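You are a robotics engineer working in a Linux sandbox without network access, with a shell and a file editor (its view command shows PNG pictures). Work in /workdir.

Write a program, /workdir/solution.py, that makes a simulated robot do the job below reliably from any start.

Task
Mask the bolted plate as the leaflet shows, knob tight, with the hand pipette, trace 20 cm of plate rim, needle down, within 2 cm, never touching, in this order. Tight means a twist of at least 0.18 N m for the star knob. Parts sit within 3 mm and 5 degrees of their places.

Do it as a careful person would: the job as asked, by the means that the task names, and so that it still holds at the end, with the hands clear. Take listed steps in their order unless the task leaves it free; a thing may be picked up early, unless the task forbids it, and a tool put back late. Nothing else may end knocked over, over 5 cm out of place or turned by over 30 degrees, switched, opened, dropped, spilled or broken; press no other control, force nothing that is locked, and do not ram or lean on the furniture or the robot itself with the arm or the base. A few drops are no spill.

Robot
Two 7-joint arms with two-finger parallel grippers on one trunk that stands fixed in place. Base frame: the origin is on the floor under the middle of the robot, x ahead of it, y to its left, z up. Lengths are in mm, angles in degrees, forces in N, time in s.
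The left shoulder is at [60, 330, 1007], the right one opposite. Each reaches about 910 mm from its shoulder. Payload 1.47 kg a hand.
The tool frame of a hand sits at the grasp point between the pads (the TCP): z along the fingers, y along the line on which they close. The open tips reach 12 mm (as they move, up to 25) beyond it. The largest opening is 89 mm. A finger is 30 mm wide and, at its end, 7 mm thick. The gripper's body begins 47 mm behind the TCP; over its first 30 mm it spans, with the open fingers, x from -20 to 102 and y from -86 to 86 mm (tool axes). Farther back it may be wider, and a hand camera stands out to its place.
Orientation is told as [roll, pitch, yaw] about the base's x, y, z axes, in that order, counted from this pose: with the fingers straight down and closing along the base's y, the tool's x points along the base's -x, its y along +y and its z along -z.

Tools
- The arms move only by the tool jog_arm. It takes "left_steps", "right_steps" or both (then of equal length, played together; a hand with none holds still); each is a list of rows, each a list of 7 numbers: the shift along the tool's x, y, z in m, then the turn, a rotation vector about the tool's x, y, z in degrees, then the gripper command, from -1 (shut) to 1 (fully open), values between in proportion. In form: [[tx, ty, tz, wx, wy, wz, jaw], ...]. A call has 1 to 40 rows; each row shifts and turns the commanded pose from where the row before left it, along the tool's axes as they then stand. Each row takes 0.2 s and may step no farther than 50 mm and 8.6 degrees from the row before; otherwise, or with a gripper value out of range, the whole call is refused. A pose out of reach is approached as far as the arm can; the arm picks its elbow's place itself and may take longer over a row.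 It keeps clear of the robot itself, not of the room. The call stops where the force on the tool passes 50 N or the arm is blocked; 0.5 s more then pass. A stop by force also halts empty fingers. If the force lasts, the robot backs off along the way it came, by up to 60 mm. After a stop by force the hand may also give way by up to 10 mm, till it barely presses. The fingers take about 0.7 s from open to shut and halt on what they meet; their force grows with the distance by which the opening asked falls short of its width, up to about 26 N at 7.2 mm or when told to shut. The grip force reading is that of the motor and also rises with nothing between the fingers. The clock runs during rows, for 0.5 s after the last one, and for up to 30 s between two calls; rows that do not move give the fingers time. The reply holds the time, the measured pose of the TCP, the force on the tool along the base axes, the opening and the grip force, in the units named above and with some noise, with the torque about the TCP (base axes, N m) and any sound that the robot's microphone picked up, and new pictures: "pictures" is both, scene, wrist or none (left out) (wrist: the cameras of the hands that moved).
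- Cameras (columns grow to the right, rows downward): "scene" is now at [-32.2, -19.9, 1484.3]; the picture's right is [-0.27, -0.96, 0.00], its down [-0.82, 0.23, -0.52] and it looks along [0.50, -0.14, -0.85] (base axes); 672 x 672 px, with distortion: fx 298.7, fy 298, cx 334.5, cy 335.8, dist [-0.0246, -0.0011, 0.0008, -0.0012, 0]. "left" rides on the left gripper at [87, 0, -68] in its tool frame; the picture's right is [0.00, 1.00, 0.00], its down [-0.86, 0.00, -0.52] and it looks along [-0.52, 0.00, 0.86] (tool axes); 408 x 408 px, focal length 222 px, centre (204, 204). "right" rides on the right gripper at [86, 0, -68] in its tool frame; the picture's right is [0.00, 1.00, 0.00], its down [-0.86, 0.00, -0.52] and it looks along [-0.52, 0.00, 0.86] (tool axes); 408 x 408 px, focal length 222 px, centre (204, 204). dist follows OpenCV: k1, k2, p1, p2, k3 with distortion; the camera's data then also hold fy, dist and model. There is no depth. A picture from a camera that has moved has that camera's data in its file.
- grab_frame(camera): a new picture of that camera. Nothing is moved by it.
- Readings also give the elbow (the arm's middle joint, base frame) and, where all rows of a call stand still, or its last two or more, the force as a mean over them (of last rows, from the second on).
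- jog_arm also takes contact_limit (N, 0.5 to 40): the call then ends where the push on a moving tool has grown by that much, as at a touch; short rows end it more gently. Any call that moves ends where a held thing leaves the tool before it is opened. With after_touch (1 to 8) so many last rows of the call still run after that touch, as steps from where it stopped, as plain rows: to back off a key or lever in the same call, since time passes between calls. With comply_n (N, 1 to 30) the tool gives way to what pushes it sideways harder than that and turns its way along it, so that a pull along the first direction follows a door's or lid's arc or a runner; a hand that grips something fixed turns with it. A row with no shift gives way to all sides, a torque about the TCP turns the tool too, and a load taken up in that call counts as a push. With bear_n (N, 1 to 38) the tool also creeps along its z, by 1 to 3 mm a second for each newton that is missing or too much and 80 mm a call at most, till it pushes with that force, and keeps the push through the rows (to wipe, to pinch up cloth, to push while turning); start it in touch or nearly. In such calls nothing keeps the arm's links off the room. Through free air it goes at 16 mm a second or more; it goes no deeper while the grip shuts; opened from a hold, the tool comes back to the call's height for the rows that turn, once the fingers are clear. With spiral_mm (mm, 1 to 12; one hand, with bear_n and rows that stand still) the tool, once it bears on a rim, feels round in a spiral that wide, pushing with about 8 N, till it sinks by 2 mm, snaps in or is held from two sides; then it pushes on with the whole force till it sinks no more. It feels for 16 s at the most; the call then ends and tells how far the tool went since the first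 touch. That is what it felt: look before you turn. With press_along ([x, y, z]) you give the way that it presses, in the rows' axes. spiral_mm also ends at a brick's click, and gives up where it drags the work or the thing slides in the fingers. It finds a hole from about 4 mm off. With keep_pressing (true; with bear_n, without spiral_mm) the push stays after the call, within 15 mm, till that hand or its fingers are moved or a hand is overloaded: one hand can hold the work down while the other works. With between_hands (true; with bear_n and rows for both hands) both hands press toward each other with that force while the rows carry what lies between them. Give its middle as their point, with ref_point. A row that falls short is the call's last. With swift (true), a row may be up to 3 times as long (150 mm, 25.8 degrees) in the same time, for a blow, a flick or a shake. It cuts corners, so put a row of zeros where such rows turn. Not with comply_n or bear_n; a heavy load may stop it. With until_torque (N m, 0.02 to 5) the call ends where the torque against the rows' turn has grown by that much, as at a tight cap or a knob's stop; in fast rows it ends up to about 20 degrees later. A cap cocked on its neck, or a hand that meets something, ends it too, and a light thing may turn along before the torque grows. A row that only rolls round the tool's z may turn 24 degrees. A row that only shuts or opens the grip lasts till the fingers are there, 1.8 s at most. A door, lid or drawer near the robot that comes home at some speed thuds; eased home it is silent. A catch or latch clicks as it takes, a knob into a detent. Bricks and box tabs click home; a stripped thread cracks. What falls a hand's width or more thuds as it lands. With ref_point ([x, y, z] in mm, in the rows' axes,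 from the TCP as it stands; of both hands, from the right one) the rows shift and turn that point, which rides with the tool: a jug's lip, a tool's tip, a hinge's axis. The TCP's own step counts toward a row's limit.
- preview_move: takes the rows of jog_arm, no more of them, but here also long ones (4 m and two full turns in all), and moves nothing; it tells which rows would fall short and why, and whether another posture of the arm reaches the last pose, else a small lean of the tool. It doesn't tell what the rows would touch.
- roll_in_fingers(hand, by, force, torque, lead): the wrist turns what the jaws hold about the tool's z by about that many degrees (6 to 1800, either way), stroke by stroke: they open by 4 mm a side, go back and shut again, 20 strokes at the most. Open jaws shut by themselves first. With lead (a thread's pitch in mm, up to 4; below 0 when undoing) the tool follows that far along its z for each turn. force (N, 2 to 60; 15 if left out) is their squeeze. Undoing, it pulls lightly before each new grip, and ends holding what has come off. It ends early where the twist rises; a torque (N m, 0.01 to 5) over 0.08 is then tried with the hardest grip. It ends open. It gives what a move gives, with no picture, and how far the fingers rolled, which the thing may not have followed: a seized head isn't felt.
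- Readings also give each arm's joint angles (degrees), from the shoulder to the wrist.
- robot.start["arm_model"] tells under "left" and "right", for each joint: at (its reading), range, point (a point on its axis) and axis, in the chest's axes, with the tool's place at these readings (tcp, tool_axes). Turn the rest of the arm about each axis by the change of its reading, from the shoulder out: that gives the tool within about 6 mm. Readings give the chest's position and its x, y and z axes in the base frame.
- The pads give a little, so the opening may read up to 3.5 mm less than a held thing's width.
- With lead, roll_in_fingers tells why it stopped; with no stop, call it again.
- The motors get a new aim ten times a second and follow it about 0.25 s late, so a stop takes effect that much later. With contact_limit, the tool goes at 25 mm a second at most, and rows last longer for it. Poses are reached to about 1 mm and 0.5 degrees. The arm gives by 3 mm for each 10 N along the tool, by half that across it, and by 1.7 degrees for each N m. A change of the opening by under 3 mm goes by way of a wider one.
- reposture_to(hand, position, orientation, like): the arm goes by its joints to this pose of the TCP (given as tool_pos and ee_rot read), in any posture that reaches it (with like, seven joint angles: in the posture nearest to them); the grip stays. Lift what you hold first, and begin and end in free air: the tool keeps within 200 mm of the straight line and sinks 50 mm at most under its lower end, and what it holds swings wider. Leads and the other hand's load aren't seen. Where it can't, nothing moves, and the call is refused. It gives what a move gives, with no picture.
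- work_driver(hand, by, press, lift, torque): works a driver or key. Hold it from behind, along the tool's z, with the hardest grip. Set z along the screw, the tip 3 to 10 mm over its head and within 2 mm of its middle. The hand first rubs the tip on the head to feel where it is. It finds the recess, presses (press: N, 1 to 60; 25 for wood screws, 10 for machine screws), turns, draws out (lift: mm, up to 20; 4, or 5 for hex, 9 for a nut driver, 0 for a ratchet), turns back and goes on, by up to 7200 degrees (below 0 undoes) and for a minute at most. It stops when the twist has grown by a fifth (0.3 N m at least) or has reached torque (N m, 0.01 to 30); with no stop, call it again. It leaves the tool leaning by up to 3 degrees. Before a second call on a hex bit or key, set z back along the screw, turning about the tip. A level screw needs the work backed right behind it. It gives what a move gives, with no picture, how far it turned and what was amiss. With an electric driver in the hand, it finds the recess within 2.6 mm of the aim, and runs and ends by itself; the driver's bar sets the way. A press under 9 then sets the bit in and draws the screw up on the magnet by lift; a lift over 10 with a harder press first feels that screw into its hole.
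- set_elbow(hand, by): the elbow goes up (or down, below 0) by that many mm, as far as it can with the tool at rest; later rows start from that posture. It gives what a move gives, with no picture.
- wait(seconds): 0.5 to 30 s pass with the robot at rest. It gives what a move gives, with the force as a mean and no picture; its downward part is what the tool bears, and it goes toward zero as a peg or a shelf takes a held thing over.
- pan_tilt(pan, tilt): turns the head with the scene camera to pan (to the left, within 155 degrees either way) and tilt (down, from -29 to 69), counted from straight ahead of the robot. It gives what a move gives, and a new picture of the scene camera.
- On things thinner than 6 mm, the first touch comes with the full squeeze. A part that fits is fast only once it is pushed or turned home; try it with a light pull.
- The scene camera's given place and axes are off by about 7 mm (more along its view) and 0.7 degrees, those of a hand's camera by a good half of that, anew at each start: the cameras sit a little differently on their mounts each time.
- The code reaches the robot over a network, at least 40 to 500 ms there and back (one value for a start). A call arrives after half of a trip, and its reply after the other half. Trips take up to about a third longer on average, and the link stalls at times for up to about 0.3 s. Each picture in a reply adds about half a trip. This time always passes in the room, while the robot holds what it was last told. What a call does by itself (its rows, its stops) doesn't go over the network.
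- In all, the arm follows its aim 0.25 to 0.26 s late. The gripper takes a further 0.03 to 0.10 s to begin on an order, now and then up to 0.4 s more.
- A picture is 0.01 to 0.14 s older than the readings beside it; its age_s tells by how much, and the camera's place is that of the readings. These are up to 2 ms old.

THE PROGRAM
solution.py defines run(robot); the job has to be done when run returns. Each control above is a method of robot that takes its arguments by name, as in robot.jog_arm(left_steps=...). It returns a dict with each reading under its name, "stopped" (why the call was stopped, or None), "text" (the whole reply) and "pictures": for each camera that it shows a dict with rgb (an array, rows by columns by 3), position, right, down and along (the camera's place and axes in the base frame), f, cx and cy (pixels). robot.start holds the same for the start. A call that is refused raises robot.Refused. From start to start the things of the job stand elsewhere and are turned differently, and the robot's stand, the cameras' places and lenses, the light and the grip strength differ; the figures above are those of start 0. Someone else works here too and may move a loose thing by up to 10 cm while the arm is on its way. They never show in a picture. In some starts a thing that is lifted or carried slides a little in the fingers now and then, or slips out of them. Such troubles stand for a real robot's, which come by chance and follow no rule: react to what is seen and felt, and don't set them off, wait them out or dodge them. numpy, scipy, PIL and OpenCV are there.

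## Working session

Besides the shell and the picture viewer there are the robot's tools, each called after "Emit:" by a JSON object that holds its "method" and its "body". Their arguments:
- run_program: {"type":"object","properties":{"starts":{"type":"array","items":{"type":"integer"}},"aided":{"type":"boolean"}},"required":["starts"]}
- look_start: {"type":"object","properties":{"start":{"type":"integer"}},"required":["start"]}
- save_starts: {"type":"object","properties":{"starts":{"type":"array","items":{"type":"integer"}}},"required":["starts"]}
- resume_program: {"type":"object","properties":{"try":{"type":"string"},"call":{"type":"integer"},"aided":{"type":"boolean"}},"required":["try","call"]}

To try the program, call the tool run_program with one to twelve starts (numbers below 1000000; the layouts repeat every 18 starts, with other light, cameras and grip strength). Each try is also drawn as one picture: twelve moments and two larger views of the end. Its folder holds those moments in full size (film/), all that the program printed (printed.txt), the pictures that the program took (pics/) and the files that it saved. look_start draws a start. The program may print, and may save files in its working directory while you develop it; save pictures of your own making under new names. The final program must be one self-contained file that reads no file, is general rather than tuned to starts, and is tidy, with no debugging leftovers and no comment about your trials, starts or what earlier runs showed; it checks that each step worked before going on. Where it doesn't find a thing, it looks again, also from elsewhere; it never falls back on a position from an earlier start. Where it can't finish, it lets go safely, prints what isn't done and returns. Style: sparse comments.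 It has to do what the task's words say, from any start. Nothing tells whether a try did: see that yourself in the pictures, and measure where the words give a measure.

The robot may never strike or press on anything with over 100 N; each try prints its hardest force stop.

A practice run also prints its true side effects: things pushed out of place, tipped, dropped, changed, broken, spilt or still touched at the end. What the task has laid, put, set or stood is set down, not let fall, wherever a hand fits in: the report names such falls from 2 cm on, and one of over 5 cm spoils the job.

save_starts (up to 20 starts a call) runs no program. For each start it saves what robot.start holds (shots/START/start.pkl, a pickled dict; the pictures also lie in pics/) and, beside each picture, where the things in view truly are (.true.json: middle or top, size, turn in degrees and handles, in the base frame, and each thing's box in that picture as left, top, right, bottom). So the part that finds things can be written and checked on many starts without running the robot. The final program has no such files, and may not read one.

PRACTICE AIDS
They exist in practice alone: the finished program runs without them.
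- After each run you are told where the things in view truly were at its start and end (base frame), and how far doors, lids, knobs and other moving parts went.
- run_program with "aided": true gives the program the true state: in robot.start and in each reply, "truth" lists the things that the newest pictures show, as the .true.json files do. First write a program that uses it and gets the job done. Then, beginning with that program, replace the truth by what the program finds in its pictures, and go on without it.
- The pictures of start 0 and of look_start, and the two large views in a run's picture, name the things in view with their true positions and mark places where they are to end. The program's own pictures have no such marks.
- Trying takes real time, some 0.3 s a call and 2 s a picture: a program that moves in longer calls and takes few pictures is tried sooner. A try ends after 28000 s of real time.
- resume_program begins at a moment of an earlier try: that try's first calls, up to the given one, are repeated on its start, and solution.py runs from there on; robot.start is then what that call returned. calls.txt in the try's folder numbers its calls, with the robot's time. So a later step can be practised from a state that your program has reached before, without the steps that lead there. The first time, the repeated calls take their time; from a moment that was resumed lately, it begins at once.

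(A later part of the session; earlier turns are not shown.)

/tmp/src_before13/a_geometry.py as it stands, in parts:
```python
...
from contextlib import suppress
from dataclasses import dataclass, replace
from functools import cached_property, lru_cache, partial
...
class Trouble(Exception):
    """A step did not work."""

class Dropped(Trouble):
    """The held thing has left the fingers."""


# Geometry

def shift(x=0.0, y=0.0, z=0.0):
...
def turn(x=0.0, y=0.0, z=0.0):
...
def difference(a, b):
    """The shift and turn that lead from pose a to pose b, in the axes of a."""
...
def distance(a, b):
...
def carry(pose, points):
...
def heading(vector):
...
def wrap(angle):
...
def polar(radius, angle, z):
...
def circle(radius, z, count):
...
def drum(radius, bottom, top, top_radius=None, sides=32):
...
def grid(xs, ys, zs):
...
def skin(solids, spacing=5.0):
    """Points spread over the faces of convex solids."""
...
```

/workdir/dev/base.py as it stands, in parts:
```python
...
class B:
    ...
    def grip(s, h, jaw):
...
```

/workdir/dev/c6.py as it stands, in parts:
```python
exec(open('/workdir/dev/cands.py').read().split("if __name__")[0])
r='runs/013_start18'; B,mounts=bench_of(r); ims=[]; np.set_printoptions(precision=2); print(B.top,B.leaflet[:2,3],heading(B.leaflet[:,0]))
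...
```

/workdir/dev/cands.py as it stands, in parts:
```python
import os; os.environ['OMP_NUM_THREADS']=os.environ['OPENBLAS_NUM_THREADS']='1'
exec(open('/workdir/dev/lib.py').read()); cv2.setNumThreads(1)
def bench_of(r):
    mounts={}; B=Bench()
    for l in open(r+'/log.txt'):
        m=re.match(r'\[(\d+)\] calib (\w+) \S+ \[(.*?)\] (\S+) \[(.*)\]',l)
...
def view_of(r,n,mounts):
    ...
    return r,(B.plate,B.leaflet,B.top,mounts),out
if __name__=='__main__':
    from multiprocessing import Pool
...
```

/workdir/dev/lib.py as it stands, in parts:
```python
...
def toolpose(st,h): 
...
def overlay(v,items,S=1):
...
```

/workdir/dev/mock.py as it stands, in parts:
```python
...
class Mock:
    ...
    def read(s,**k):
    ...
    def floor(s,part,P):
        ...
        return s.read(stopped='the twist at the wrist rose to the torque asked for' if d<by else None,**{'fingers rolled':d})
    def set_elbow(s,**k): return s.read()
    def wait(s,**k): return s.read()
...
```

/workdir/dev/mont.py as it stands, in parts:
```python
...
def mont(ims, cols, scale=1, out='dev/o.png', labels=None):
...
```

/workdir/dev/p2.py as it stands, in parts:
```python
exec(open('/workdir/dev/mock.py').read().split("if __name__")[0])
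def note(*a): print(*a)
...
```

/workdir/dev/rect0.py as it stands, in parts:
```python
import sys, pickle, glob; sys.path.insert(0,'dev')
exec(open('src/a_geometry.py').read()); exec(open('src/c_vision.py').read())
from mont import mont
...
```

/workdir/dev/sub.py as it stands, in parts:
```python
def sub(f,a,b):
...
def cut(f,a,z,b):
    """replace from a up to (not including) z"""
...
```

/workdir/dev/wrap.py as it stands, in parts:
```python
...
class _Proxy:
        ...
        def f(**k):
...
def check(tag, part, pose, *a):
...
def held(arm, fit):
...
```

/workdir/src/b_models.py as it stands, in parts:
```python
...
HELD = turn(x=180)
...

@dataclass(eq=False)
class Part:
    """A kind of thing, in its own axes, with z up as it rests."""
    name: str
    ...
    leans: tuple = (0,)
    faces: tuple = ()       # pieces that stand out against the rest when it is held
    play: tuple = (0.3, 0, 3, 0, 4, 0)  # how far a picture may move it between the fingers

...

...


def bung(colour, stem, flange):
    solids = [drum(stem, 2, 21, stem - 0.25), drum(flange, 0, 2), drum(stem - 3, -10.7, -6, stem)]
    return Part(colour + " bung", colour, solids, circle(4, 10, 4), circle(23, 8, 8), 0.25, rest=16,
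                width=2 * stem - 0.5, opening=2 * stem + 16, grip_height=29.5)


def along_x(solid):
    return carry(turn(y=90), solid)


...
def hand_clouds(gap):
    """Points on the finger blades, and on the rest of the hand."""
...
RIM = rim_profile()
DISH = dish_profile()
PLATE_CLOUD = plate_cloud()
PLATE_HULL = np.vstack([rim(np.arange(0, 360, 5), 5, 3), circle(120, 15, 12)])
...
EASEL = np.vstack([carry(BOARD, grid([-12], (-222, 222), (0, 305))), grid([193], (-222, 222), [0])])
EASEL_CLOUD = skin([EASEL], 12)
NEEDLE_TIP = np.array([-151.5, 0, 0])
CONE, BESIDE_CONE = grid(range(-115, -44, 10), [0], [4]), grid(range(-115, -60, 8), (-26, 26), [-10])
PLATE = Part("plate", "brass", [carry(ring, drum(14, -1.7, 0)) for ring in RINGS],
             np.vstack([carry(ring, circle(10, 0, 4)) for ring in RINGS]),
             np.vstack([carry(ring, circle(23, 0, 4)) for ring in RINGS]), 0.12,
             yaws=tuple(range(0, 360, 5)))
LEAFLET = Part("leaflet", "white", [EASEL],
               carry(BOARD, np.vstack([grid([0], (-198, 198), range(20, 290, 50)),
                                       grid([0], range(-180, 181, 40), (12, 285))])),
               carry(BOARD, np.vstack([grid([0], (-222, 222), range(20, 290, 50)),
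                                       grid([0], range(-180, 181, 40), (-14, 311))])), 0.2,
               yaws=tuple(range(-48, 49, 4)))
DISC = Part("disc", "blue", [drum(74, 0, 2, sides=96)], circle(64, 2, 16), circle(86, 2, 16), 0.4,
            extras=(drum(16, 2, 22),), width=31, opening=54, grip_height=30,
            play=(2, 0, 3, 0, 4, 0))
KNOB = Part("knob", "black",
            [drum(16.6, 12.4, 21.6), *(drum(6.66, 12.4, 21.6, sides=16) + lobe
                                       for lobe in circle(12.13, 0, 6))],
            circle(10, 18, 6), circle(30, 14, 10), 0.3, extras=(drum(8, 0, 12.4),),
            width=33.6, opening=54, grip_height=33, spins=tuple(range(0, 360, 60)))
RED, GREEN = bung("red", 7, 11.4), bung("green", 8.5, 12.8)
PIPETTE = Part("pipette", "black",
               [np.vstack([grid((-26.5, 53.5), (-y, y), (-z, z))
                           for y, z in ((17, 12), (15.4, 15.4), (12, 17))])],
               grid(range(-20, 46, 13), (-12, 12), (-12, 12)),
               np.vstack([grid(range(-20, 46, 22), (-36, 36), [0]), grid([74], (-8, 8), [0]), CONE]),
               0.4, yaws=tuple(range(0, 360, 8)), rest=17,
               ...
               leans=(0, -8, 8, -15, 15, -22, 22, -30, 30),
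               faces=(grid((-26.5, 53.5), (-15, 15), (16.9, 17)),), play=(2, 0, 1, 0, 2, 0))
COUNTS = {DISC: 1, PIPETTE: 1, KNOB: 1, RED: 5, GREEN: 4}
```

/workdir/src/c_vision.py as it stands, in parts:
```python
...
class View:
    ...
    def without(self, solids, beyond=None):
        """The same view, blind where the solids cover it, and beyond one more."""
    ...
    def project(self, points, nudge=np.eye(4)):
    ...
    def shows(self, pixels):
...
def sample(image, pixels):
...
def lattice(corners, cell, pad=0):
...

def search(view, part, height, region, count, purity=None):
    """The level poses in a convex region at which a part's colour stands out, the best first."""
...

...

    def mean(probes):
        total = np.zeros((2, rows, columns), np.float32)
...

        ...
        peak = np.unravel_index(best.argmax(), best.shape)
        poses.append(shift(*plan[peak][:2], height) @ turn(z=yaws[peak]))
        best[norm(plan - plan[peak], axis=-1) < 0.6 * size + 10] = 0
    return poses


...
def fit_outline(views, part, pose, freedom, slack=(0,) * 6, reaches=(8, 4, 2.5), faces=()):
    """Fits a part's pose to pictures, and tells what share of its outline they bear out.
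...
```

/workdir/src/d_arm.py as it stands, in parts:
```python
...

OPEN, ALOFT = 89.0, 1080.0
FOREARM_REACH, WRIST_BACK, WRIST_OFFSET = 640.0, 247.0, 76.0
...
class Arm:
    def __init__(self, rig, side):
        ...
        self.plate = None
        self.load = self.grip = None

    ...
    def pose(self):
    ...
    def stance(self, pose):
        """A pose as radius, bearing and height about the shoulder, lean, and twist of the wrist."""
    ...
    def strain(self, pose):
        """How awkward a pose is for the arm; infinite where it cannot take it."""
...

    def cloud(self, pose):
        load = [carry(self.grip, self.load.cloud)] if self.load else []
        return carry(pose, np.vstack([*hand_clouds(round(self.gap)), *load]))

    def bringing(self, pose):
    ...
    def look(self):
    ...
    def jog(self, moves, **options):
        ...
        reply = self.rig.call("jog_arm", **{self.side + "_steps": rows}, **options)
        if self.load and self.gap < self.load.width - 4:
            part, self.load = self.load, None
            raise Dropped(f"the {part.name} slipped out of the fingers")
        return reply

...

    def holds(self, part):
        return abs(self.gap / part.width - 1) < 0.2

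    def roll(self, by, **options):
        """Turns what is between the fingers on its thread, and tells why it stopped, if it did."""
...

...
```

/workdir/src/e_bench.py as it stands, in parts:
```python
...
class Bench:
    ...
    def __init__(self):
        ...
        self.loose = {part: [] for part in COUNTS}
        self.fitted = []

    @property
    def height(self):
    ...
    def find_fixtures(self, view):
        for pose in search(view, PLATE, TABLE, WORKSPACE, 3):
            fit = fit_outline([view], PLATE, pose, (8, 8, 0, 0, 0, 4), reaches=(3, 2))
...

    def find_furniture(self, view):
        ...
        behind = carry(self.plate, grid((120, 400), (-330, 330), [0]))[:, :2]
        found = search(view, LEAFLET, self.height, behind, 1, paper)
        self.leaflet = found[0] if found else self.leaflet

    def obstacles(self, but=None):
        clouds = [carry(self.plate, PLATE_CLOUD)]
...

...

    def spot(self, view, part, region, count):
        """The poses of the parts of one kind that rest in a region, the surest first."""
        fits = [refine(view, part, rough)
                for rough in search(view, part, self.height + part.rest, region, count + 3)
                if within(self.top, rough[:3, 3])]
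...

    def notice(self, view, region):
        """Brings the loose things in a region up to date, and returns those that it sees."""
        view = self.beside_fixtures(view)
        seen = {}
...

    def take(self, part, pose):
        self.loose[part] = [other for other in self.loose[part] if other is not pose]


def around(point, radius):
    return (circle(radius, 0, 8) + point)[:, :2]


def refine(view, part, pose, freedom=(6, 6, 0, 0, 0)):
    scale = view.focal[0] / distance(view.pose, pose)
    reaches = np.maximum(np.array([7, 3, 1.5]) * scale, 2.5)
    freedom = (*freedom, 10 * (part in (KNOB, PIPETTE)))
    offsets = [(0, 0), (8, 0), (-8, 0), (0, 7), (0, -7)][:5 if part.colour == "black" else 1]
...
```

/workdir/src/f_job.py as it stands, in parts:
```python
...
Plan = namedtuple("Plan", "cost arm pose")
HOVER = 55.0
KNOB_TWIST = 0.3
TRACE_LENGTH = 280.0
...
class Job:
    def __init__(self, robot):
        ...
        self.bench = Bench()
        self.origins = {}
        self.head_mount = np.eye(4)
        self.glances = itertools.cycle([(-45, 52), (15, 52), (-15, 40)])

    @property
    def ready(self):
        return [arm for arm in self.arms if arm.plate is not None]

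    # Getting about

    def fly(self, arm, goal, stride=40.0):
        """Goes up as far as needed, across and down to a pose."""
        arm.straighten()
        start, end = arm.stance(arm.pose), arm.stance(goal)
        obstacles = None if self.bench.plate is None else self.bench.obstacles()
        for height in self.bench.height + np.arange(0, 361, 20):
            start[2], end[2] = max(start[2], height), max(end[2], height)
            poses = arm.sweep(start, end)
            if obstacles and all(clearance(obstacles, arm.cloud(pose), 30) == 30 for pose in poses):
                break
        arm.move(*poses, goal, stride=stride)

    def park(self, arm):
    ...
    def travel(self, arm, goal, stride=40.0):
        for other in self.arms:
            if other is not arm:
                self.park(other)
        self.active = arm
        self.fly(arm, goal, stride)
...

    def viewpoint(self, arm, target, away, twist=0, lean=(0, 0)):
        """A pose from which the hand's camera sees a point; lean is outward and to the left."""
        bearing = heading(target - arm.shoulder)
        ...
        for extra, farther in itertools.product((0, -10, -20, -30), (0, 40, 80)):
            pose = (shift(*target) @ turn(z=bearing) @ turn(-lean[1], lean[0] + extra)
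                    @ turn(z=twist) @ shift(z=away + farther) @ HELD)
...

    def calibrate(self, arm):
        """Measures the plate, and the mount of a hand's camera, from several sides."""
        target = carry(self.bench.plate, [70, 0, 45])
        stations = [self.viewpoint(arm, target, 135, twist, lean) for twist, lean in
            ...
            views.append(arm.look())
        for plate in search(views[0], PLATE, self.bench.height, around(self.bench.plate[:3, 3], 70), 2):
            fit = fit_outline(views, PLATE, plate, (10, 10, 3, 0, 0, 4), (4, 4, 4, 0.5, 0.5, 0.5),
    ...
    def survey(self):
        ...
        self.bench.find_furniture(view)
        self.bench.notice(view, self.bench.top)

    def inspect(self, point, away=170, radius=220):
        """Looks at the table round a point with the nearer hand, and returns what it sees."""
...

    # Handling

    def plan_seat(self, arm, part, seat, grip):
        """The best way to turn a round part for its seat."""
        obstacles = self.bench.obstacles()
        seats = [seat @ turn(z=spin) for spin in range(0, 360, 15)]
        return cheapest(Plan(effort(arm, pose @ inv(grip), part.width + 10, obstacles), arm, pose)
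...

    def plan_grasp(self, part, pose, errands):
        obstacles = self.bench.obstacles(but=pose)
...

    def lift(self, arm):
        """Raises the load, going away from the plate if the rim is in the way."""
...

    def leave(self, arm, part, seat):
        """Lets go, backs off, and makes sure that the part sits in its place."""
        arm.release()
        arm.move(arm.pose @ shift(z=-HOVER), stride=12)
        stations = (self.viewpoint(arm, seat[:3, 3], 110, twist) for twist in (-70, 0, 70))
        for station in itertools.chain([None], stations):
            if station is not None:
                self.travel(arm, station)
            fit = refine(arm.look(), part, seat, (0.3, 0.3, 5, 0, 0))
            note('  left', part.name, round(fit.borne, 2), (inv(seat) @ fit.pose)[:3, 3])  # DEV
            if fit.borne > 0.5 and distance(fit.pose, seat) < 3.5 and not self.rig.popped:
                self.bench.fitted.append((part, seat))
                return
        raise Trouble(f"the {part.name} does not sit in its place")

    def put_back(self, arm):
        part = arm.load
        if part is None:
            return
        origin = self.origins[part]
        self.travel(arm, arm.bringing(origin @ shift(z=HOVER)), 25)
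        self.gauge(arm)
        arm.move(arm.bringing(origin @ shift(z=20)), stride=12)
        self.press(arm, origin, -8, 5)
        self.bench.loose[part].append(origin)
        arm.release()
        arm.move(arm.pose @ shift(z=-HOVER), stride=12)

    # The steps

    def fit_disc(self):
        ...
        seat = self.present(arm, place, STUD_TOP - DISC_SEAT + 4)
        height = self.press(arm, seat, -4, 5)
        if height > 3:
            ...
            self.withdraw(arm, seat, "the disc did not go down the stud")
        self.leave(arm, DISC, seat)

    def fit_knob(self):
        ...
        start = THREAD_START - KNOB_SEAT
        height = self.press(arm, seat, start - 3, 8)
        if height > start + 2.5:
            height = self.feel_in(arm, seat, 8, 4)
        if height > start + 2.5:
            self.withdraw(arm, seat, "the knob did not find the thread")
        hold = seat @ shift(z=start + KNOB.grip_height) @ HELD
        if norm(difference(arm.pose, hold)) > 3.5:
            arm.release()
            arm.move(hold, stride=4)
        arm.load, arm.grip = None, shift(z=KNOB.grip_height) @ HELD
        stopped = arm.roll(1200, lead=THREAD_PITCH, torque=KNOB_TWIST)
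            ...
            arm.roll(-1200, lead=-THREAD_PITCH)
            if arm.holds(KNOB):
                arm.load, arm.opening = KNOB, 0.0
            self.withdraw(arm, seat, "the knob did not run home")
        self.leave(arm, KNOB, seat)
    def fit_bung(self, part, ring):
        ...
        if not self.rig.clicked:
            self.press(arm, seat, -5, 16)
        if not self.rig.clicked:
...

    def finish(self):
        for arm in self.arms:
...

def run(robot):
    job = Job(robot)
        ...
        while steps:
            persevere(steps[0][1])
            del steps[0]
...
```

View /workdir/dev/o.png

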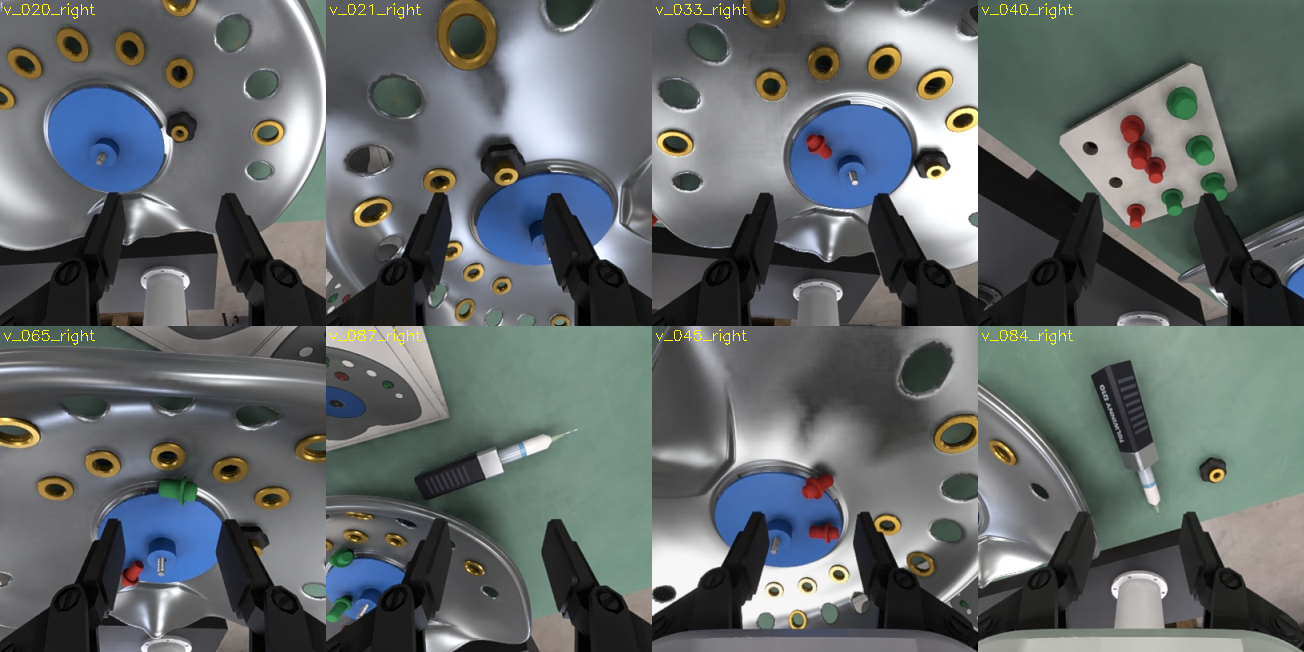

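```bash
cd /workdir && python3 - <<'EOF'
import sys,re; sys.path.insert(0,'dev')
from sub import *
cut('c_vision.py','def search(','    def mean(probes)','''def search(views, part, floor, region, count, purities=None):
    """The level poses in a convex region at which a part's colour stands out, the best first.

    floor is the height at which it rests, or a function that tells it for each place.
    """
    size = norm(part.around, axis=1).max()
    cell = np.clip(size / 50, 3, 8)
    pad = int(size / cell) + 2
    wide = lattice(region, cell, pad)
    wide[..., 2] = floor(wide) if callable(floor) else floor
    plan = wide[pad:-pad, pad:-pad]
    rows, columns = plan.shape[:2]
    purities = [cv2.GaussianBlur(purity, (0, 0), 0.8)
                for purity in purities or [view.purity(part.colour) for view in views]]

    @lru_cache(None)
    def layer(z):
        total = 0
        for view, purity in zip(views, purities):
            pixels = view.project(wide + [0, 0, z])
            seen = view.shows(pixels)
            total += np.float32([sample(purity, pixels) * seen, seen]) / len(views)
        return total

''')
sub('c_vision.py','''poses.append(shift(*plan[peak][:2], height) @ turn(z=yaws[peak]))
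        best[norm(plan - plan[peak], axis=-1)''','''poses.append(shift(*plan[peak]) @ turn(z=yaws[peak]))
        best[norm((plan - plan[peak])[..., :2], axis=-1)''')
sub('e_bench.py','search(view, PLATE','search([view], PLATE')
sub('e_bench.py','search(view, LEAFLET, self.height, behind, 1, paper)','search([view], LEAFLET, self.height, behind, 1, [paper])')
sub('e_bench.py','search(view, part, self.height','search([view], part, self.height')
sub('f_job.py','search(views[0], PLATE','search(views[:1], PLATE')
sub('b_models.py','''    faces: tuple = ()  ''','''    tumbles: tuple = ()     # how it may lie after a fall, as turns about its z, y and x
    faces: tuple = ()  ''')
sub('b_models.py','''def bung(colour''','''def tumbles(tilts):
    return ((0, 0, 0), (0, 180, 0), *itertools.product(range(0, 360, 45), tilts, [0]))


def bung(colour''')
sub('b_models.py','grip_height=29.5)','grip_height=29.5,\n                tumbles=tumbles([104]))')
sub('b_models.py','''            play=(2, 0, 3, 0, 4, 0))''','''            tumbles=((0, 0, 0), *itertools.product(range(0, 360, 90), [22], [0])),
            play=(2, 0, 3, 0, 4, 0))''')
sub('b_models.py','spins=tuple(range(0, 360, 60)))','spins=tuple(range(0, 360, 60)),\n            tumbles=((30, 0, 0), (30, 180, 0), *tumbles([70])))')
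sub('b_models.py','''               faces=(grid(''','''               tumbles=tuple(itertools.product([0], (0, -18, 18), (0, -35, 35))),
               faces=(grid(''')
sub('e_bench.py','''    def take(self''','''    def floor(self, points):
        """The height of the table, or of the plate where that covers it."""
        local = carry(inv(self.plate), points).reshape(-1, 3)
        covered = norm(local[:, :2], axis=1) < RIM(heading(local.T))[:, 0]
        return self.height + (covered * DISH(local)).reshape(points.shape[:-1])

    def spot_fallen(self, views, part, region):
        """The pose of a part that lies anyhow in a region, on the table or on the plate."""
        known = [carry(pose, solid) for kind, pose in self.things if kind.colour == part.colour
                 for solid in kind.solids]
        views = [self.on_table(view).without(known) for view in views]
        rests = (part.rest,) if part in (DISC, PIPETTE) else (-6, 4, 18)
        roughs = [rough for rest in rests
                  for rough in search(views, part, lambda at: self.floor(at) + rest, region, 2)]
        shape = replace(part, solids=[*part.solids, *part.extras]) if part is KNOB else part
        fits = []
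        for rough, (z, y, x) in itertools.product(roughs, part.tumbles):
            guess = rough @ part.middle @ turn(z=z) @ turn(y=y) @ turn(x=x) @ inv(part.middle)
            fits.append(fit_outline(views, shape, guess, (5, 5, 5, 15, 15, 15), reaches=(8, 5, 2.5)))

        def merit(fit):
            cloud = carry(fit.pose, part.cloud)
            sunk = (self.floor(cloud) - cloud[:, 2]).max()
            contrast = np.median([view.contrast(part.colour, fit.pose, part.inside, part.around)
                                  for view in views])
            return (fit.borne - 0.02 * max(sunk - 4, 0) + 0.03 * fit.pose[2, 2]
                    - (contrast < 0.7 * part.contrast))

        best = max(fits, key=merit, default=None)
        self.dev = [(merit(fit), fit) for fit in fits], views, roughs  # DEV
        return best.pose if best and merit(best) > 0.55 else None

    def take(self''')
cut('e_bench.py','    def obstacles(self','    def spot(self','''    @property
    def things(self):
        return [(part, pose) for part, poses in self.loose.items() for pose in poses] + self.fitted

    def obstacles(self, but=None):
        clouds = [carry(self.plate, PLATE_CLOUD)]
        if self.leaflet is not None:
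            clouds.append(carry(self.leaflet, EASEL_CLOUD))
        clouds += [carry(pose, part.cloud) for part, pose in self.things if pose is not but]
        return cKDTree(np.vstack(clouds))

    def on_table(self, view):
        """The view, blind to the leaflet and to all that lies beyond the table."""
        corners = np.c_[self.top, np.full(len(self.top), self.height)]
        border = np.linspace(corners, np.roll(corners, 1, 0), 20).reshape(-1, 3)
        return view.without([] if self.leaflet is None else [carry(self.leaflet, EASEL)], border)

''')
sub('e_bench.py','view = self.beside_fixtures(view)','view = self.on_table(view).without([carry(self.plate, PLATE_HULL)])')
s=open('dev/lib.py').read()+"Bench.beside_fixtures=lambda s,v: s.on_table(v).without([carry(s.plate,PLATE_HULL)])\n"; open('dev/lib.py','w').write(s)
EOF
cat > dev/s1.py <<'EOF'
exec(open('/workdir/dev/cands.py').read().split("if __name__")[0])
MID=dict(disc=[0,0,11],knob=[0,0,11.5],bung=[0,0,6],pipette=[-48.5,0,0])
def kind(t): return {'disc':DISC,'knob':KNOB,'pipette':PIPETTE}.get(t['name'].split()[-1]) or (t['name'].endswith('bung') and (RED if t['size'][0]<24.5 else GREEN))
def one(r):
    B,mounts=bench_of(r); out=[]; L=open(r+'/log.txt').read(); rng=np.random.default_rng(0); ims=[]
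    for m in re.finditer(r'\[(\d+)\] DROP ([a-z ]+) \[.*?\] \[(.*?)\] tilt (\S+) yaw \S+\n(?:.*\n)*?\[(\d+)\] END',L):
        part=next(p for p in COUNTS if p.name==m[2]); c=np.array(eval(m[3])); ns=range(int(m[1]),int(m[5]))
        if not ns or (len(sys.argv)>1 and part.name.split()[-1] not in sys.argv): continue
        V=[view_of(r,n,mounts) for n in ns]; seen=[]; B.fitted=[]
        for t in [t for v in V for t in v[2]['truth']]:
            if norm(t['centre']-c)>4 and all(norm(np.subtract(t['centre'],s))>4 for s in seen) and t['name'].split()[-1] in MID:
                seen.append(t['centre']); k=kind(t) if t['tilt']<20 or 'bung' not in t['name'] else part
                if t['tilt']<20 or k is PIPETTE: B.fitted.append((k,shift(*t['centre'])@turn(z=t['yaw']+90)@shift(*-np.array(MID[k.name.split()[-1]]))))
                else: B.fitted.append((replace(k,solids=[grid(*[(-15,15)]*3)]),shift(*t['centre'])))
        t0=time.time(); p=B.spot_fallen([v[0] for v in V],part,around(c+rng.normal(size=3)*15,110)); fits,views,roughs=B.dev
        if not fits: print(r[5:],ns[0],part.name,'nothing'); continue
        fits.sort(key=lambda x:-x[0]); me,f=fits[0]; ax=0 if part is PIPETTE else 2
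        alt=[x for x in fits if abs(x[1].pose[:3,ax]@f.pose[:3,ax]-1)>.2 or distance(x[1].pose,f.pose)>15]
        print(r[5:],ns[0],part.name,len(V),'merit',round(me,2),'borne',round(f.borne,2),'alt',alt and round(alt[0][0],2),'err',carry(f.pose,MID[part.name.split()[-1]])-c,'tilt',round(np.degrees(np.arccos(f.pose[2,ax]))),m[4],'n',len(roughs),'s',round(time.time()-t0),flush=True)
        v=views[1%len(views)]; q=v.project(c).round().astype(int).clip(40,367); ims.append(overlay(v,[(part,f.pose)],2)[(q[1]-40)*2:(q[1]+40)*2,(q[0]-40)*2:(q[0]+40)*2])
    return ims
from multiprocessing import Pool
mont(sum(Pool(2).map(one,['runs/014_start22','runs/014_start32']),[]),9)
EOF
time python3 dev/s1.py
```

```text
014_start32 21 knob 3 merit 0.89 borne 0.92 alt 0.84 err [ 0.9 -0.5  1.1] tilt 179 180 n 4 s 29
014_start22 21 knob 3 merit 0.48 borne 0.51 alt 0.4 err [-1.6 -1.1 -0.3] tilt 168 168 n 5 s 37
014_start32 32 red bung 3 merit 0.88 borne 0.89 alt 0.55 err [ 0.5 -0.1 -0.2] tilt 103 104 n 4 s 18
014_start22 32 red bung 3 merit 0.9 borne 0.91 alt 0.54 err [-0.9  0.5  0.3] tilt 104 104 n 4 s 21
014_start32 43 red bung 3 merit 0.84 borne 0.86 alt 0.51 err [ 1.  -0.1 -0.1] tilt 131 130 n 4 s 22
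014_start22 39 red bung 3 merit 0.98 borne 0.95 alt 0.49 err [-0.3  0.   0.3] tilt 1 0 n 6 s 29
014_start32 50 red bung 3 merit 0.96 borne 0.94 alt 0.63 err [ 0.7 -0.2  1. ] tilt 2 1 n 6 s 28
014_start22 46 red bung 3 merit 0.81 borne 0.81 alt 0.45 err [-0.2  0.6  0.2] tilt 99 98 n 4 s 19
014_start32 61 green bung 3 merit 0.88 borne 0.89 alt 0.53 err [ 0.4 -0.3 -0.1] tilt 103 103 n 3 s 14
014_start32 68 green bung 3 merit 0.83 borne 0.84 alt 0.5 err [ 0.3 -0.5  0.1] tilt 106 104 n 3 s 13
014_start22 53 red bung 3 merit 0.8 borne 0.8 alt 0.53 err [-0.3  0.8  0.4] tilt 107 104 n 6 s 27
014_start32 75 green bung 3 merit 0.76 borne 0.76 alt 0.48 err [1.2 0.5 0.8] tilt 92 89 n 5 s 23
014_start22 64 green bung 3 merit 0.73 borne 0.73 alt 0.48 err [-0.6  1.1  0.4] tilt 106 107 n 4 s 19
014_start32 83 pipette 3 merit 0.71 borne 0.69 alt [] err [0.7 0.6 0. ] tilt 91 90 n 1 s 5
014_start22 71 green bung 3 merit 0.79 borne 0.8 alt 0.53 err [-0.1 -0.   1. ] tilt 111 104 n 3 s 13
014_start22 78 green bung 3 merit 1.0 borne 0.97 alt 0.61 err [-0.5  0.7  0.4] tilt 0 0 n 3 s 13
014_start22 86 pipette 3 merit -1.03 borne 0.54 alt [] err [-1. -1. -3.] tilt 86 90 n 1 s 6
real	3m9.496s
user	5m31.715s
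sys	0m1.081s
```

View /workdir/dev/o.png

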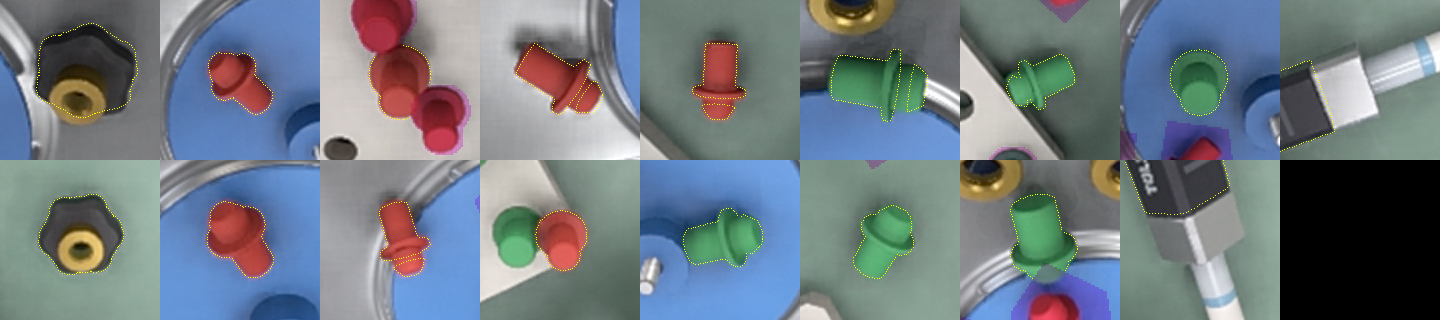

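```bash
cd /workdir && python3 - <<'EOF'
import sys,re; sys.path.insert(0,'dev')
from sub import *
J='f_job.py'
cut('a_geometry.py','class Dropped','# Geometry','''class Astray(Trouble):
    """A part is not where it should be, and was last known near a point."""

    def __init__(self, part, point, why):
        super().__init__(f"the {part.name} {why}")
        self.part, self.point = part, point


''')
# models
sub('b_models.py','''

@dataclass(eq=False)''','''
Hold = namedtuple("Hold", "grip width opening")


@dataclass(eq=False)''')
sub('b_models.py','''    tumbles: tuple = () ''','''    handle: tuple = ()      # height and width of a piece that leaves room for a second hand
    tumbles: tuple = () ''')
sub('b_models.py','''

def tumbles(tilts)''','''
    @property
    def hold(self):
        return Hold(shift(z=self.grip_height) @ HELD, self.width, self.opening)

    @property
    def makeshifts(self):
        """Holds by the edge of the pads, for when it lies on its side or upside down."""
        if not self.handle:
            return []
        height, width = self.handle
        return [Hold(shift(11 * np.sign(pitch), 0, 19) @ turn(y=pitch) @ shift(z=-height),
                     width, width + 14) for pitch in (0, -40, 40, -60, 60, -76, 76, -90, 90)]


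def upright(grip):
    return grip[2, 2] < -0.7


def tumbles(tilts)''')
cut('b_models.py','def bung(colour','def along_x','''def bung(colour, stem, flange):
    plug = np.vstack([drum(stem - 3, -10.7, -6, stem), circle(stem - 0.5, 0, 32)])
    return Part(colour + " bung", colour, [drum(stem, 2, 21, stem - 0.25), drum(flange, 0, 2), plug],
                circle(4, 10, 4), circle(23, 8, 8), 0.25, rest=16, width=2 * stem - 0.5,
                opening=2 * stem + 16, grip_height=29.5, handle=(1, 2 * flange - 0.5),
                tumbles=tumbles([104]))


''')
sub('b_models.py','''            tumbles=((30, 0, 0), (30, 180, 0), *tumbles([70])))''','''            handle=(4, 15.5), tumbles=((30, 0, 0), (30, 180, 0), *tumbles([70])))''')
sub('b_models.py','NEEDLE_TIP = np','RACK_PATCH = skin([drum(29, -9, -8)], 4)\nNEEDLE_TIP = np')
# bench
B='e_bench.py'
sub(B,'''        self.fitted = []
''','''        self.fitted = []
        self.rack = []
''')
sub(B,'clouds = [carry(self.plate, PLATE_CLOUD)]','clouds = [carry(self.plate, PLATE_CLOUD), *self.rack]')
sub(B,'''        shape = replace(part, solids=[*part.solids, *part.extras]) if part is KNOB else part
''','')
sub(B,'fit_outline(views, shape, guess','fit_outline(views, part, guess')
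cut(B,'        def merit(fit):','        best = max(fits, key=merit, default','''        def shown(fit, colour, inside, around):
            return np.median([view.contrast(colour, fit.pose, inside, around) for view in views])

        def merit(fit):
            if fit.borne < 0.3 or shown(fit, part.colour, part.inside, part.around) < part.contrast / 2:
                return 0.0
            cloud = carry(fit.pose, part.cloud)
            sunk = (self.floor(cloud) - cloud[:, 2]).max()
            hub = part is KNOB and shown(fit, "brass", circle(6, 0, 8), part.inside) > 0.4
            return fit.borne - 0.02 * max(sunk - 5, 0) + 0.03 * fit.pose[2, 2] + 0.2 * hub

''')
sub(B,'merit(best) > 0.55','merit(best) > 0.52')
cut(B,'    def take(self','\n\ndef around','''    def forget(self, part, point):
        self.loose[part] = [pose for pose in self.loose[part] if norm(pose[:3, 3] - point) > 15]
''')
# arm
A='d_arm.py'
sub(A,'self.load = self.grip = None','self.load = self.grip = self.source = None\n        self.clasp = 0.0')
sub(A,'''self.gap < self.load.width - 4:
            part, self.load = self.load, None
            raise Dropped(f"the {part.name} slipped out of the fingers")''','''self.gap < 0.75 * self.clasp:
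            part, self.load = self.load, None
            raise Astray(part, self.pose[:3, 3], "slipped out of the fingers")''')
cut(A,'    def holds(self','    def roll(','''    def clutch(self, part, hold):
        """Shuts the fingers, and tells whether they now hold the part."""
        self.set_opening(0.0)
        if abs(self.gap / hold.width - 1) < 0.2:
            self.load, self.grip, self.clasp = part, hold.grip, self.gap
        else:
            self.set_opening(hold.opening)
        return self.load is part

    def back_off(self, by=HOVER):
        self.move(self.pose @ shift(z=-by), stride=12)

''')
sub(A,'OPEN, ALOFT = 89.0, 1080.0','OPEN, ALOFT, HOVER = 89.0, 1080.0, 55.0')
sub(J,'HOVER = 55.0\n','')
# job
sub(J,'''        self.origins = {}
''','''        self.origins = {}
        self.strays = {}
''')
sub(J,'''    # Getting about
''','''    def other(self, arm):
        return self.arms[arm is self.arms[0]]

    # Getting about
''')
sub(J,'''        for other in self.arms:
            if other is not arm:
                self.park(other)
''','''        self.park(self.other(arm))
''')
sub(J,'''    def calibrate(self, arm):''','''    def tour(self, arm, target, away, angles):
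        """Pictures of a point from several sides; none if most of these are out of reach."""
        stations = [self.viewpoint(arm, target, away, *angle) for angle in angles]
        stations = [pose for pose in stations if pose is not None]
        views = []
        for pose in stations if len(stations) > 0.6 * len(angles) else ():
            self.travel(arm, pose)
            views.append(arm.look())
        return views

    def calibrate(self, arm):''')
sub(J,'def viewpoint(self, arm, target, away, twist=0, lean=(0, 0)):','def viewpoint(self, arm, target, away, twist=0, outward=0, leftward=0):')
sub(J,'''sees a point; lean is outward and to the left."""''','''sees a point."""''')
sub(J,'turn(-lean[1], lean[0] + extra)','turn(-leftward, outward + extra)')
cut(J,'        target = carry(self.bench.plate, [70','        for plate in search','''        views = self.tour(arm, carry(self.bench.plate, [70, 0, 45]), 135,
                          ((-110, 0, 0), (-50, -25, 0), (0, 0, 22), (50, 0, -22), (110, 0, 0)))
        if not views:
            return
''')
cut(J,'''        self.bench.notice(view, self.bench.top)

    def inspect''','    # Handling','''        seen = self.bench.notice(view, self.bench.top)
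        self.bench.rack = [carry(pose, RACK_PATCH) for pose in seen[RED] + seen[GREEN]]

    def inspect(self, point, away, twists=(0,)):
        """Pictures of a point from the nearer hand."""
        for arm in sorted(self.ready, key=lambda arm: norm(point - arm.shoulder)
                          - 200 * (arm is self.active)):
            views = self.tour(arm, point, away, [[twist] for twist in twists])
            if views:
                return views
        return []

    def spots(self, near):
        """Places round the plate, the nearest to a point first."""
        spots = carry(self.bench.plate, polar(360, np.array([75, 112, -112, -75, 45, -45]), 0))
        return sorted(spots, key=lambda spot: norm(spot - near))

    def locate(self, part):
        """Finds a resting part with a hand's camera, looking ever wider for it."""
        def leads():
            yield from [pose[:3, 3] for pose in self.bench.loose[part]]
            self.bench.notice(self.overlook(), self.bench.top)
            yield from [pose[:3, 3] for pose in self.bench.loose[part]]
            yield from self.spots(carry(self.bench.plate, [0, -900 if part.colour == "black" else 900, 0]))

        for point in leads():
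            for view in self.inspect(point, 170):
                if self.bench.notice(view, around(point, 220))[part]:
                    return
        raise Astray(part, self.bench.plate[:3, 3], "was not found")

    def locate_fallen(self, part, near):
        """Finds the pose of a part that may lie anyhow, looking ever wider for it."""
        def leads():
            yield np.r_[near[:2], self.bench.floor(near)]
            pose = self.bench.spot_fallen([self.overlook()], part, self.bench.top)
            yield from [] if pose is None else [pose[:3, 3]]
            yield carry(self.bench.plate, [30, 0, 30])
            yield from self.spots(near)

        def find(point, away, radius):
            views = self.inspect(point, away, (-100, 0, 100))
            return self.bench.spot_fallen(views, part, around(point, radius)) if views else None

        self.bench.forget(part, near)
        for point in leads():
            pose = find(point, 160, 200)
            if pose is not None:
                pose = find(pose[:3, 3], 70 if part.handle else 130, 30)
            note('fallen', part.name, point, pose is not None and pose[:3, [3, 2]].T.ravel() * [1, 1, 1, 100, 100, 100])  # DEV
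            if pose is not None:
                return pose
        raise Trouble(f"the {part.name} was not found again")

''')
sub(J,'seats = [seat @ turn(z=spin) for spin in range(0, 360, 15)]','seats = [seat @ turn(z=spin) for spin in part.spins]')
sub(J,'"""The best way to turn a round part for its seat."""','"""The best way to turn a part for its seat."""')
cut(J,'    def plan_grasp(self','    def lift(self','''    def plan_home(self, arm, part, grip):
        """The best way to set a part down where it was; the knob may also go where the disc was."""
        return cheapest(self.plan_seat(arm, part, pose, grip) for kind, pose in self.origins.items()
                        if kind is part or (kind, part) == (DISC, KNOB))

    def plan_grasp(self, part, pose, hold, errands, spins=None):
        obstacles = self.bench.obstacles(but=pose)
        plans = []
        for spin, lean in itertools.product(spins or part.spins, part.leans):
            grasp = pose @ turn(z=spin) @ turn(x=lean) @ inv(hold.grip)
            tilt = np.degrees(np.arccos(np.clip(-grasp[2, 2], -1, 1)))
            if tilt > 60:
                continue
            lowest = min(carry(grasp, hand_clouds(round(gap))[0])[:, 2].min()
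                         for gap in (hold.width, hold.opening))
            grasp = grasp @ shift(z=min(lowest - self.bench.height - 4, 0))
            plans += [Plan(effort(arm, grasp, hold.opening, obstacles) + errand + (lean / 8) ** 2
                           + (tilt / 15) ** 2 + 3 * (arm is not self.active), arm, grasp)
                      for arm, errand in errands.items() if errand < np.inf]
        return cheapest(plans)

    def fetch(self, part, seat=None):
        """Gets a part into a hand that can take it to its seat on the plate."""
        errands = {arm: 0 if seat is None else
                   self.plan_seat(arm, part, arm.plate @ seat, part.hold.grip).cost for arm in self.ready}
        arm = next((arm for arm in self.arms if arm.load is part), None)
        if arm is None and part in self.strays:
            arm = self.retrieve(part, errands)
        if arm is not None and not upright(arm.grip):
            self.put_back(self.hand_over(arm))
            arm = None
        return arm or self.pick(part, errands)

    def pick(self, part, errands):
        """Picks up a part that rests as it should."""
        sure = part.colour != "black"
        for _ in range(5):
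            if not (sure and self.bench.loose[part]):
                self.locate(part)
            plans = [(self.plan_grasp(part, pose, part.hold, errands), pose)
                     for pose in self.bench.loose[part]]
            (cost, arm, grasp), pose = min(plans, key=lambda entry: entry[0].cost)
            sure = cost < np.inf
            note('plan', part.name, arm and arm.side, round(cost, 1), pose[:3, 3], arm and arm.stance(grasp))  # DEV
            if not sure:
                continue
            arm.opening = part.opening
            self.travel(arm, grasp @ shift(z=-HOVER))
            seen = self.bench.notice(arm.look(), around(pose[:3, 3], 150))[part]
            sure = bool(seen)
            seen = [other for other in seen if distance(other, pose) < 12]
            if not seen:
                continue
            pose = seen[0]
            planned = heading((inv(pose) @ grasp)[:, 0])
            spin = min(part.spins, key=lambda spin: abs(wrap(spin - planned)))
            cost, _, grasp = self.plan_grasp(part, pose, part.hold, {arm: 0}, [spin])
            check('seen', part, pose, cost)  # DEV
            if cost < np.inf and self.grasp(arm, part, pose, grasp, part.hold):
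                self.origins[part] = arm.source
                self.lift(arm)
                return arm
        raise Astray(part, pose[:3, 3], "could not be picked up")

    def retrieve(self, part, errands):
        """Picks up a part that has gone astray, by whichever hold its pose allows."""
        pose = self.locate_fallen(part, self.strays.pop(part))
        relays = {arm: self.plan_home(self.other(arm), part, part.hold.grip).cost for arm in self.ready}
        plans = [(self.plan_grasp(part, pose, hold, errands if upright(hold.grip) else relays), hold)
                 for hold in (part.hold, *part.makeshifts)]
        (cost, arm, grasp), hold = min(plans, key=lambda entry: entry[0].cost)
        note('plan stray', part.name, arm and arm.side, [round(plan.cost, 1) for plan, _ in plans], arm and arm.stance(grasp))  # DEV
        if cost < np.inf:
            arm.opening = hold.opening
            self.travel(arm, grasp @ shift(z=-HOVER))
            if self.grasp(arm, part, pose, grasp, hold):
                self.origins.setdefault(part, arm.source)
                self.lift(arm)
                return arm
        raise Astray(part, pose[:3, 3], "could not be picked up again")

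    def grasp(self, arm, part, pose, grasp, hold):
        """Goes down on a part and grips it, unless it has been moved meanwhile."""
        arm.move(grasp @ shift(z=-HOVER + 10), stride=10)
        if not arm.follow([grasp @ shift(z=-8), grasp], 5, contact_limit=6):
            fit = refine(arm.look(), part, pose, (6, 6, 0) if upright(hold.grip) else (0.2, 0.2, 0.2))
            miss = (inv(arm.pose) @ fit.pose)[:3, 3] - hold.grip[:3, 3]
            check('close', part, fit.pose, 100 * fit.borne, *miss)  # DEV
            hold = hold._replace(grip=shift(miss[0], 0, miss[2]) @ hold.grip)
            if fit.borne > 0.4 and norm(miss[:2]) < 4 and arm.clutch(part, hold):
                arm.source = arm.pose @ arm.grip
                self.bench.forget(part, pose[:3, 3])
                return True
        note('grasp failed', arm.gap)  # DEV
        arm.back_off()
        return False

    def hand_over(self, giver):
        """Passes a part in a makeshift hold to the other hand, which takes it upright."""
        part, taker = giver.load, self.other(giver)
        hold = part.hold._replace(grip=shift(z=5) @ part.hold.grip)
        plans = []
        for ahead, lean, twist in itertools.product((420, 480), (35, 50, 70, 90), range(-120, 121, 30)):
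            offer = shift(ahead, 0, ALOFT - 80) @ turn(x=-giver.sign * lean) @ turn(z=twist) @ HELD
            hand = cKDTree(giver.cloud(offer, loaded=False))
            for spin in part.spins:
                grasp = offer @ giver.grip @ turn(z=spin) @ inv(hold.grip)
                slant = 2 * (1 + offer[2, 2]) ** 2 + 2 * (1 + grasp[2, 2]) ** 2
                cost = giver.strain(offer) + effort(taker, grasp, hold.opening, hand) + slant
                plans.append(Plan(cost, taker, (offer, spin)))
        cost, _, (offer, spin) = cheapest(plans)
        if cost == np.inf:
            self.put_back(giver)
            raise Astray(part, giver.source[:3, 3], "cannot be passed to the other hand")
        self.travel(giver, offer, 25)
        self.gauge(giver)
        grasp = giver.pose @ giver.grip @ turn(z=spin) @ inv(hold.grip)
        note('handover', round(cost, 1), spin, giver.stance(offer), taker.stance(grasp))  # DEV
        taker.opening = hold.opening
        self.fly(taker, grasp @ shift(z=-2 * HOVER))
        taker.move(grasp @ shift(z=-25), stride=15)
        met = not taker.follow([grasp @ shift(z=-6), grasp], 4, contact_limit=6)
        taker.look(), giver.look()  # DEV
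        if met and taker.clutch(part, hold):
            taker.source = giver.source
            giver.release()
        for arm in (taker, giver):
            arm.back_off(80)
        if giver.load:
            raise Trouble(f"the other hand missed the {part.name}")
        return taker

''')
sub(A,'''    def cloud(self, pose):
        load = [carry(self.grip, self.load.cloud)] if self.load else []''','''    def cloud(self, pose, loaded=True):
        load = [carry(self.grip, self.load.cloud)] if self.load and loaded else []''')
sub(B,'def refine(view, part, pose, freedom=(6, 6, 0, 0, 0)):','def refine(view, part, pose, freedom=(6, 6, 0)):')
sub(B,'freedom = (*freedom, 10 * (part in (KNOB, PIPETTE)))','freedom = (*freedom, 0, 0, 10 * (part.colour == "black"))')
cut(J,'    def leave(self','    # The steps','''    def leave(self, arm, part, seat):
        """Lets go, backs off, and makes sure that the part sits in its place."""
        def seated(view):
            fit = refine(view, part, seat, (0.3, 0.3, 5))
            note('  left', part.name, round(fit.borne, 2), (inv(seat) @ fit.pose)[:3, 3])  # DEV
            return fit.borne > 0.5 and distance(fit.pose, seat) < 3.5

        arm.release()
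        arm.back_off()
        if self.rig.popped or not (seated(arm.look())
                                   or any(map(seated, self.inspect(seat[:3, 3], 110, (-70, 0, 70))))):
            raise Astray(part, seat[:3, 3], "does not sit in its place")
        self.bench.fitted.append((part, seat))

    def put_back(self, arm):
        """Sets the load down in its own place if it can, or else where it was picked up."""
        part = arm.load
        cost, _, home = self.plan_home(arm, part, arm.grip)
        home = home if cost < np.inf else arm.source
        self.travel(arm, arm.bringing(shift(z=HOVER) @ home), 25)
        self.gauge(arm)
        for height in (25, 18):
            arm.move(arm.bringing(shift(z=height) @ home), stride=8)
        arm.follow([arm.bringing(shift(z=-8) @ home)], 1.5, contact_limit=5)
        note('  put', (arm.pose @ arm.grip - home)[:3, 3])  # DEV
        self.bench.loose[part].append(home)
        arm.release()
        arm.back_off()

''')
cut(J,'        height = self.press(arm, seat, -4, 5)','        self.leave(arm, DISC','''        height = self.press(arm, seat, -8, 5)
        if height > 12:
            self.feel_in(arm, seat, 8, 5)
            height = self.press(arm, seat, -8, 5)
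        if height > 12:
            self.withdraw(arm, seat, "the disc did not go down the stud")
''')
sub(J,'''        height = self.press(arm, seat, start - 3, 8)
        if height > start + 2.5:
            height = self.feel_in(arm, seat, 8, 4)
        if height > start + 2.5:''','''        height = self.press(arm, seat, start - 6, 8)
        if height > start + 2.5:
            height = self.feel_in(arm, seat, 8, 4)
        if height > start + 5.5:''')
sub(J,'arm.load, arm.grip = None, shift(z=KNOB.grip_height) @ HELD','arm.load, arm.grip = None, KNOB.hold.grip')
sub(J,'''        hold = seat @ shift(z=start + KNOB.grip_height) @ HELD
        if norm(difference(arm.pose, hold)) > 3.5:
            arm.release()
            arm.move(hold, stride=4)''','''        square = seat @ shift(z=start) @ inv(KNOB.hold.grip)
        if norm(difference(arm.pose, square)) > 3.5:
            arm.release()
            arm.move(square, stride=4)''')
sub(J,'''            if arm.holds(KNOB):
                arm.load, arm.opening = KNOB, 0.0
''','''            if arm.gap < KNOB.width + 3:
                arm.clutch(KNOB, KNOB.hold)
''')
sub(J,'self.press(arm, seat, -5, 16)','self.press(arm, seat, -8, 16)')
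cut(J,'    def finish(self','def run(robot)','''    def persevere(self, action, tries=5):
        for tried in range(1, tries + 1):
            try:
                return action()
            except Trouble as trouble:
                note('AGAIN', trouble)  # DEV
                if isinstance(trouble, Astray):
                    self.strays[trouble.part] = trouble.point
                if tried == tries:
                    raise
                print(f"Trying again: {trouble}.")

    def finish(self):
        for arm in self.arms:
            with suppress(Trouble):
                if arm.load:
                    self.put_back(arm)
        for arm in self.arms:
            with suppress(Trouble):
                self.park(arm)


''')
sub(J,'            persevere(steps[0][1])','            job.persevere(steps[0][1])')
sub('a_geometry.py','from dataclasses import dataclass, replace','from dataclasses import dataclass')
s=open('dev/lib.py').read()+"from dataclasses import replace\n"; open('dev/lib.py','w').write(s)
s=open('dev/mock.py').read().replace("    def set_elbow","""    def reposture_to(s,hand,position,orientation,like):
        s.pose[hand]=toolpose({hand+'_tool_pos':position,hand+'_ee_rot':orientation},hand)
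        if hand in s.held: s.held[hand][0][1]=s.pose[hand]@s.held[hand][1]
        return s.read()
    def set_elbow"""); open('dev/mock.py','w').write(s)
EOF
(time python3 dev/mock.py 8; grep -E "AGAIN|traced|put |failed" /tmp/mock8/log.txt | cut -c1-120 | tail -8) 2>&1 | grep -v "^$\|user\|sys" & python3 dev/s1.py knob pipette; wait
```

```text
014_start32 21 knob 3 merit 0.93 borne 0.76 alt 0.86 err [1.1 0.3 0.8] tilt 173 180 n 4 s 39
014_start22 21 knob 3 merit 0.72 borne 0.55 alt 0.46 err [-1.5 -0.5 -0.2] tilt 166 168 n 5 s 43
014_start32 83 pipette 3 merit 0.71 borne 0.69 alt [] err [0.7 0.6 0.1] tilt 91 90 n 1 s 8
014_start22 86 pipette 3 merit -1.01 borne 0.54 alt [] err [-1.  -1.  -2.9] tilt 86 90 n 1 s 7
cpu 111 sim 438.6 pics 69
8 lowest clearance 17.7
real	2m12.433s
[67] traced 11.101236517112465
[68]   put [0. 0. 0.]
```

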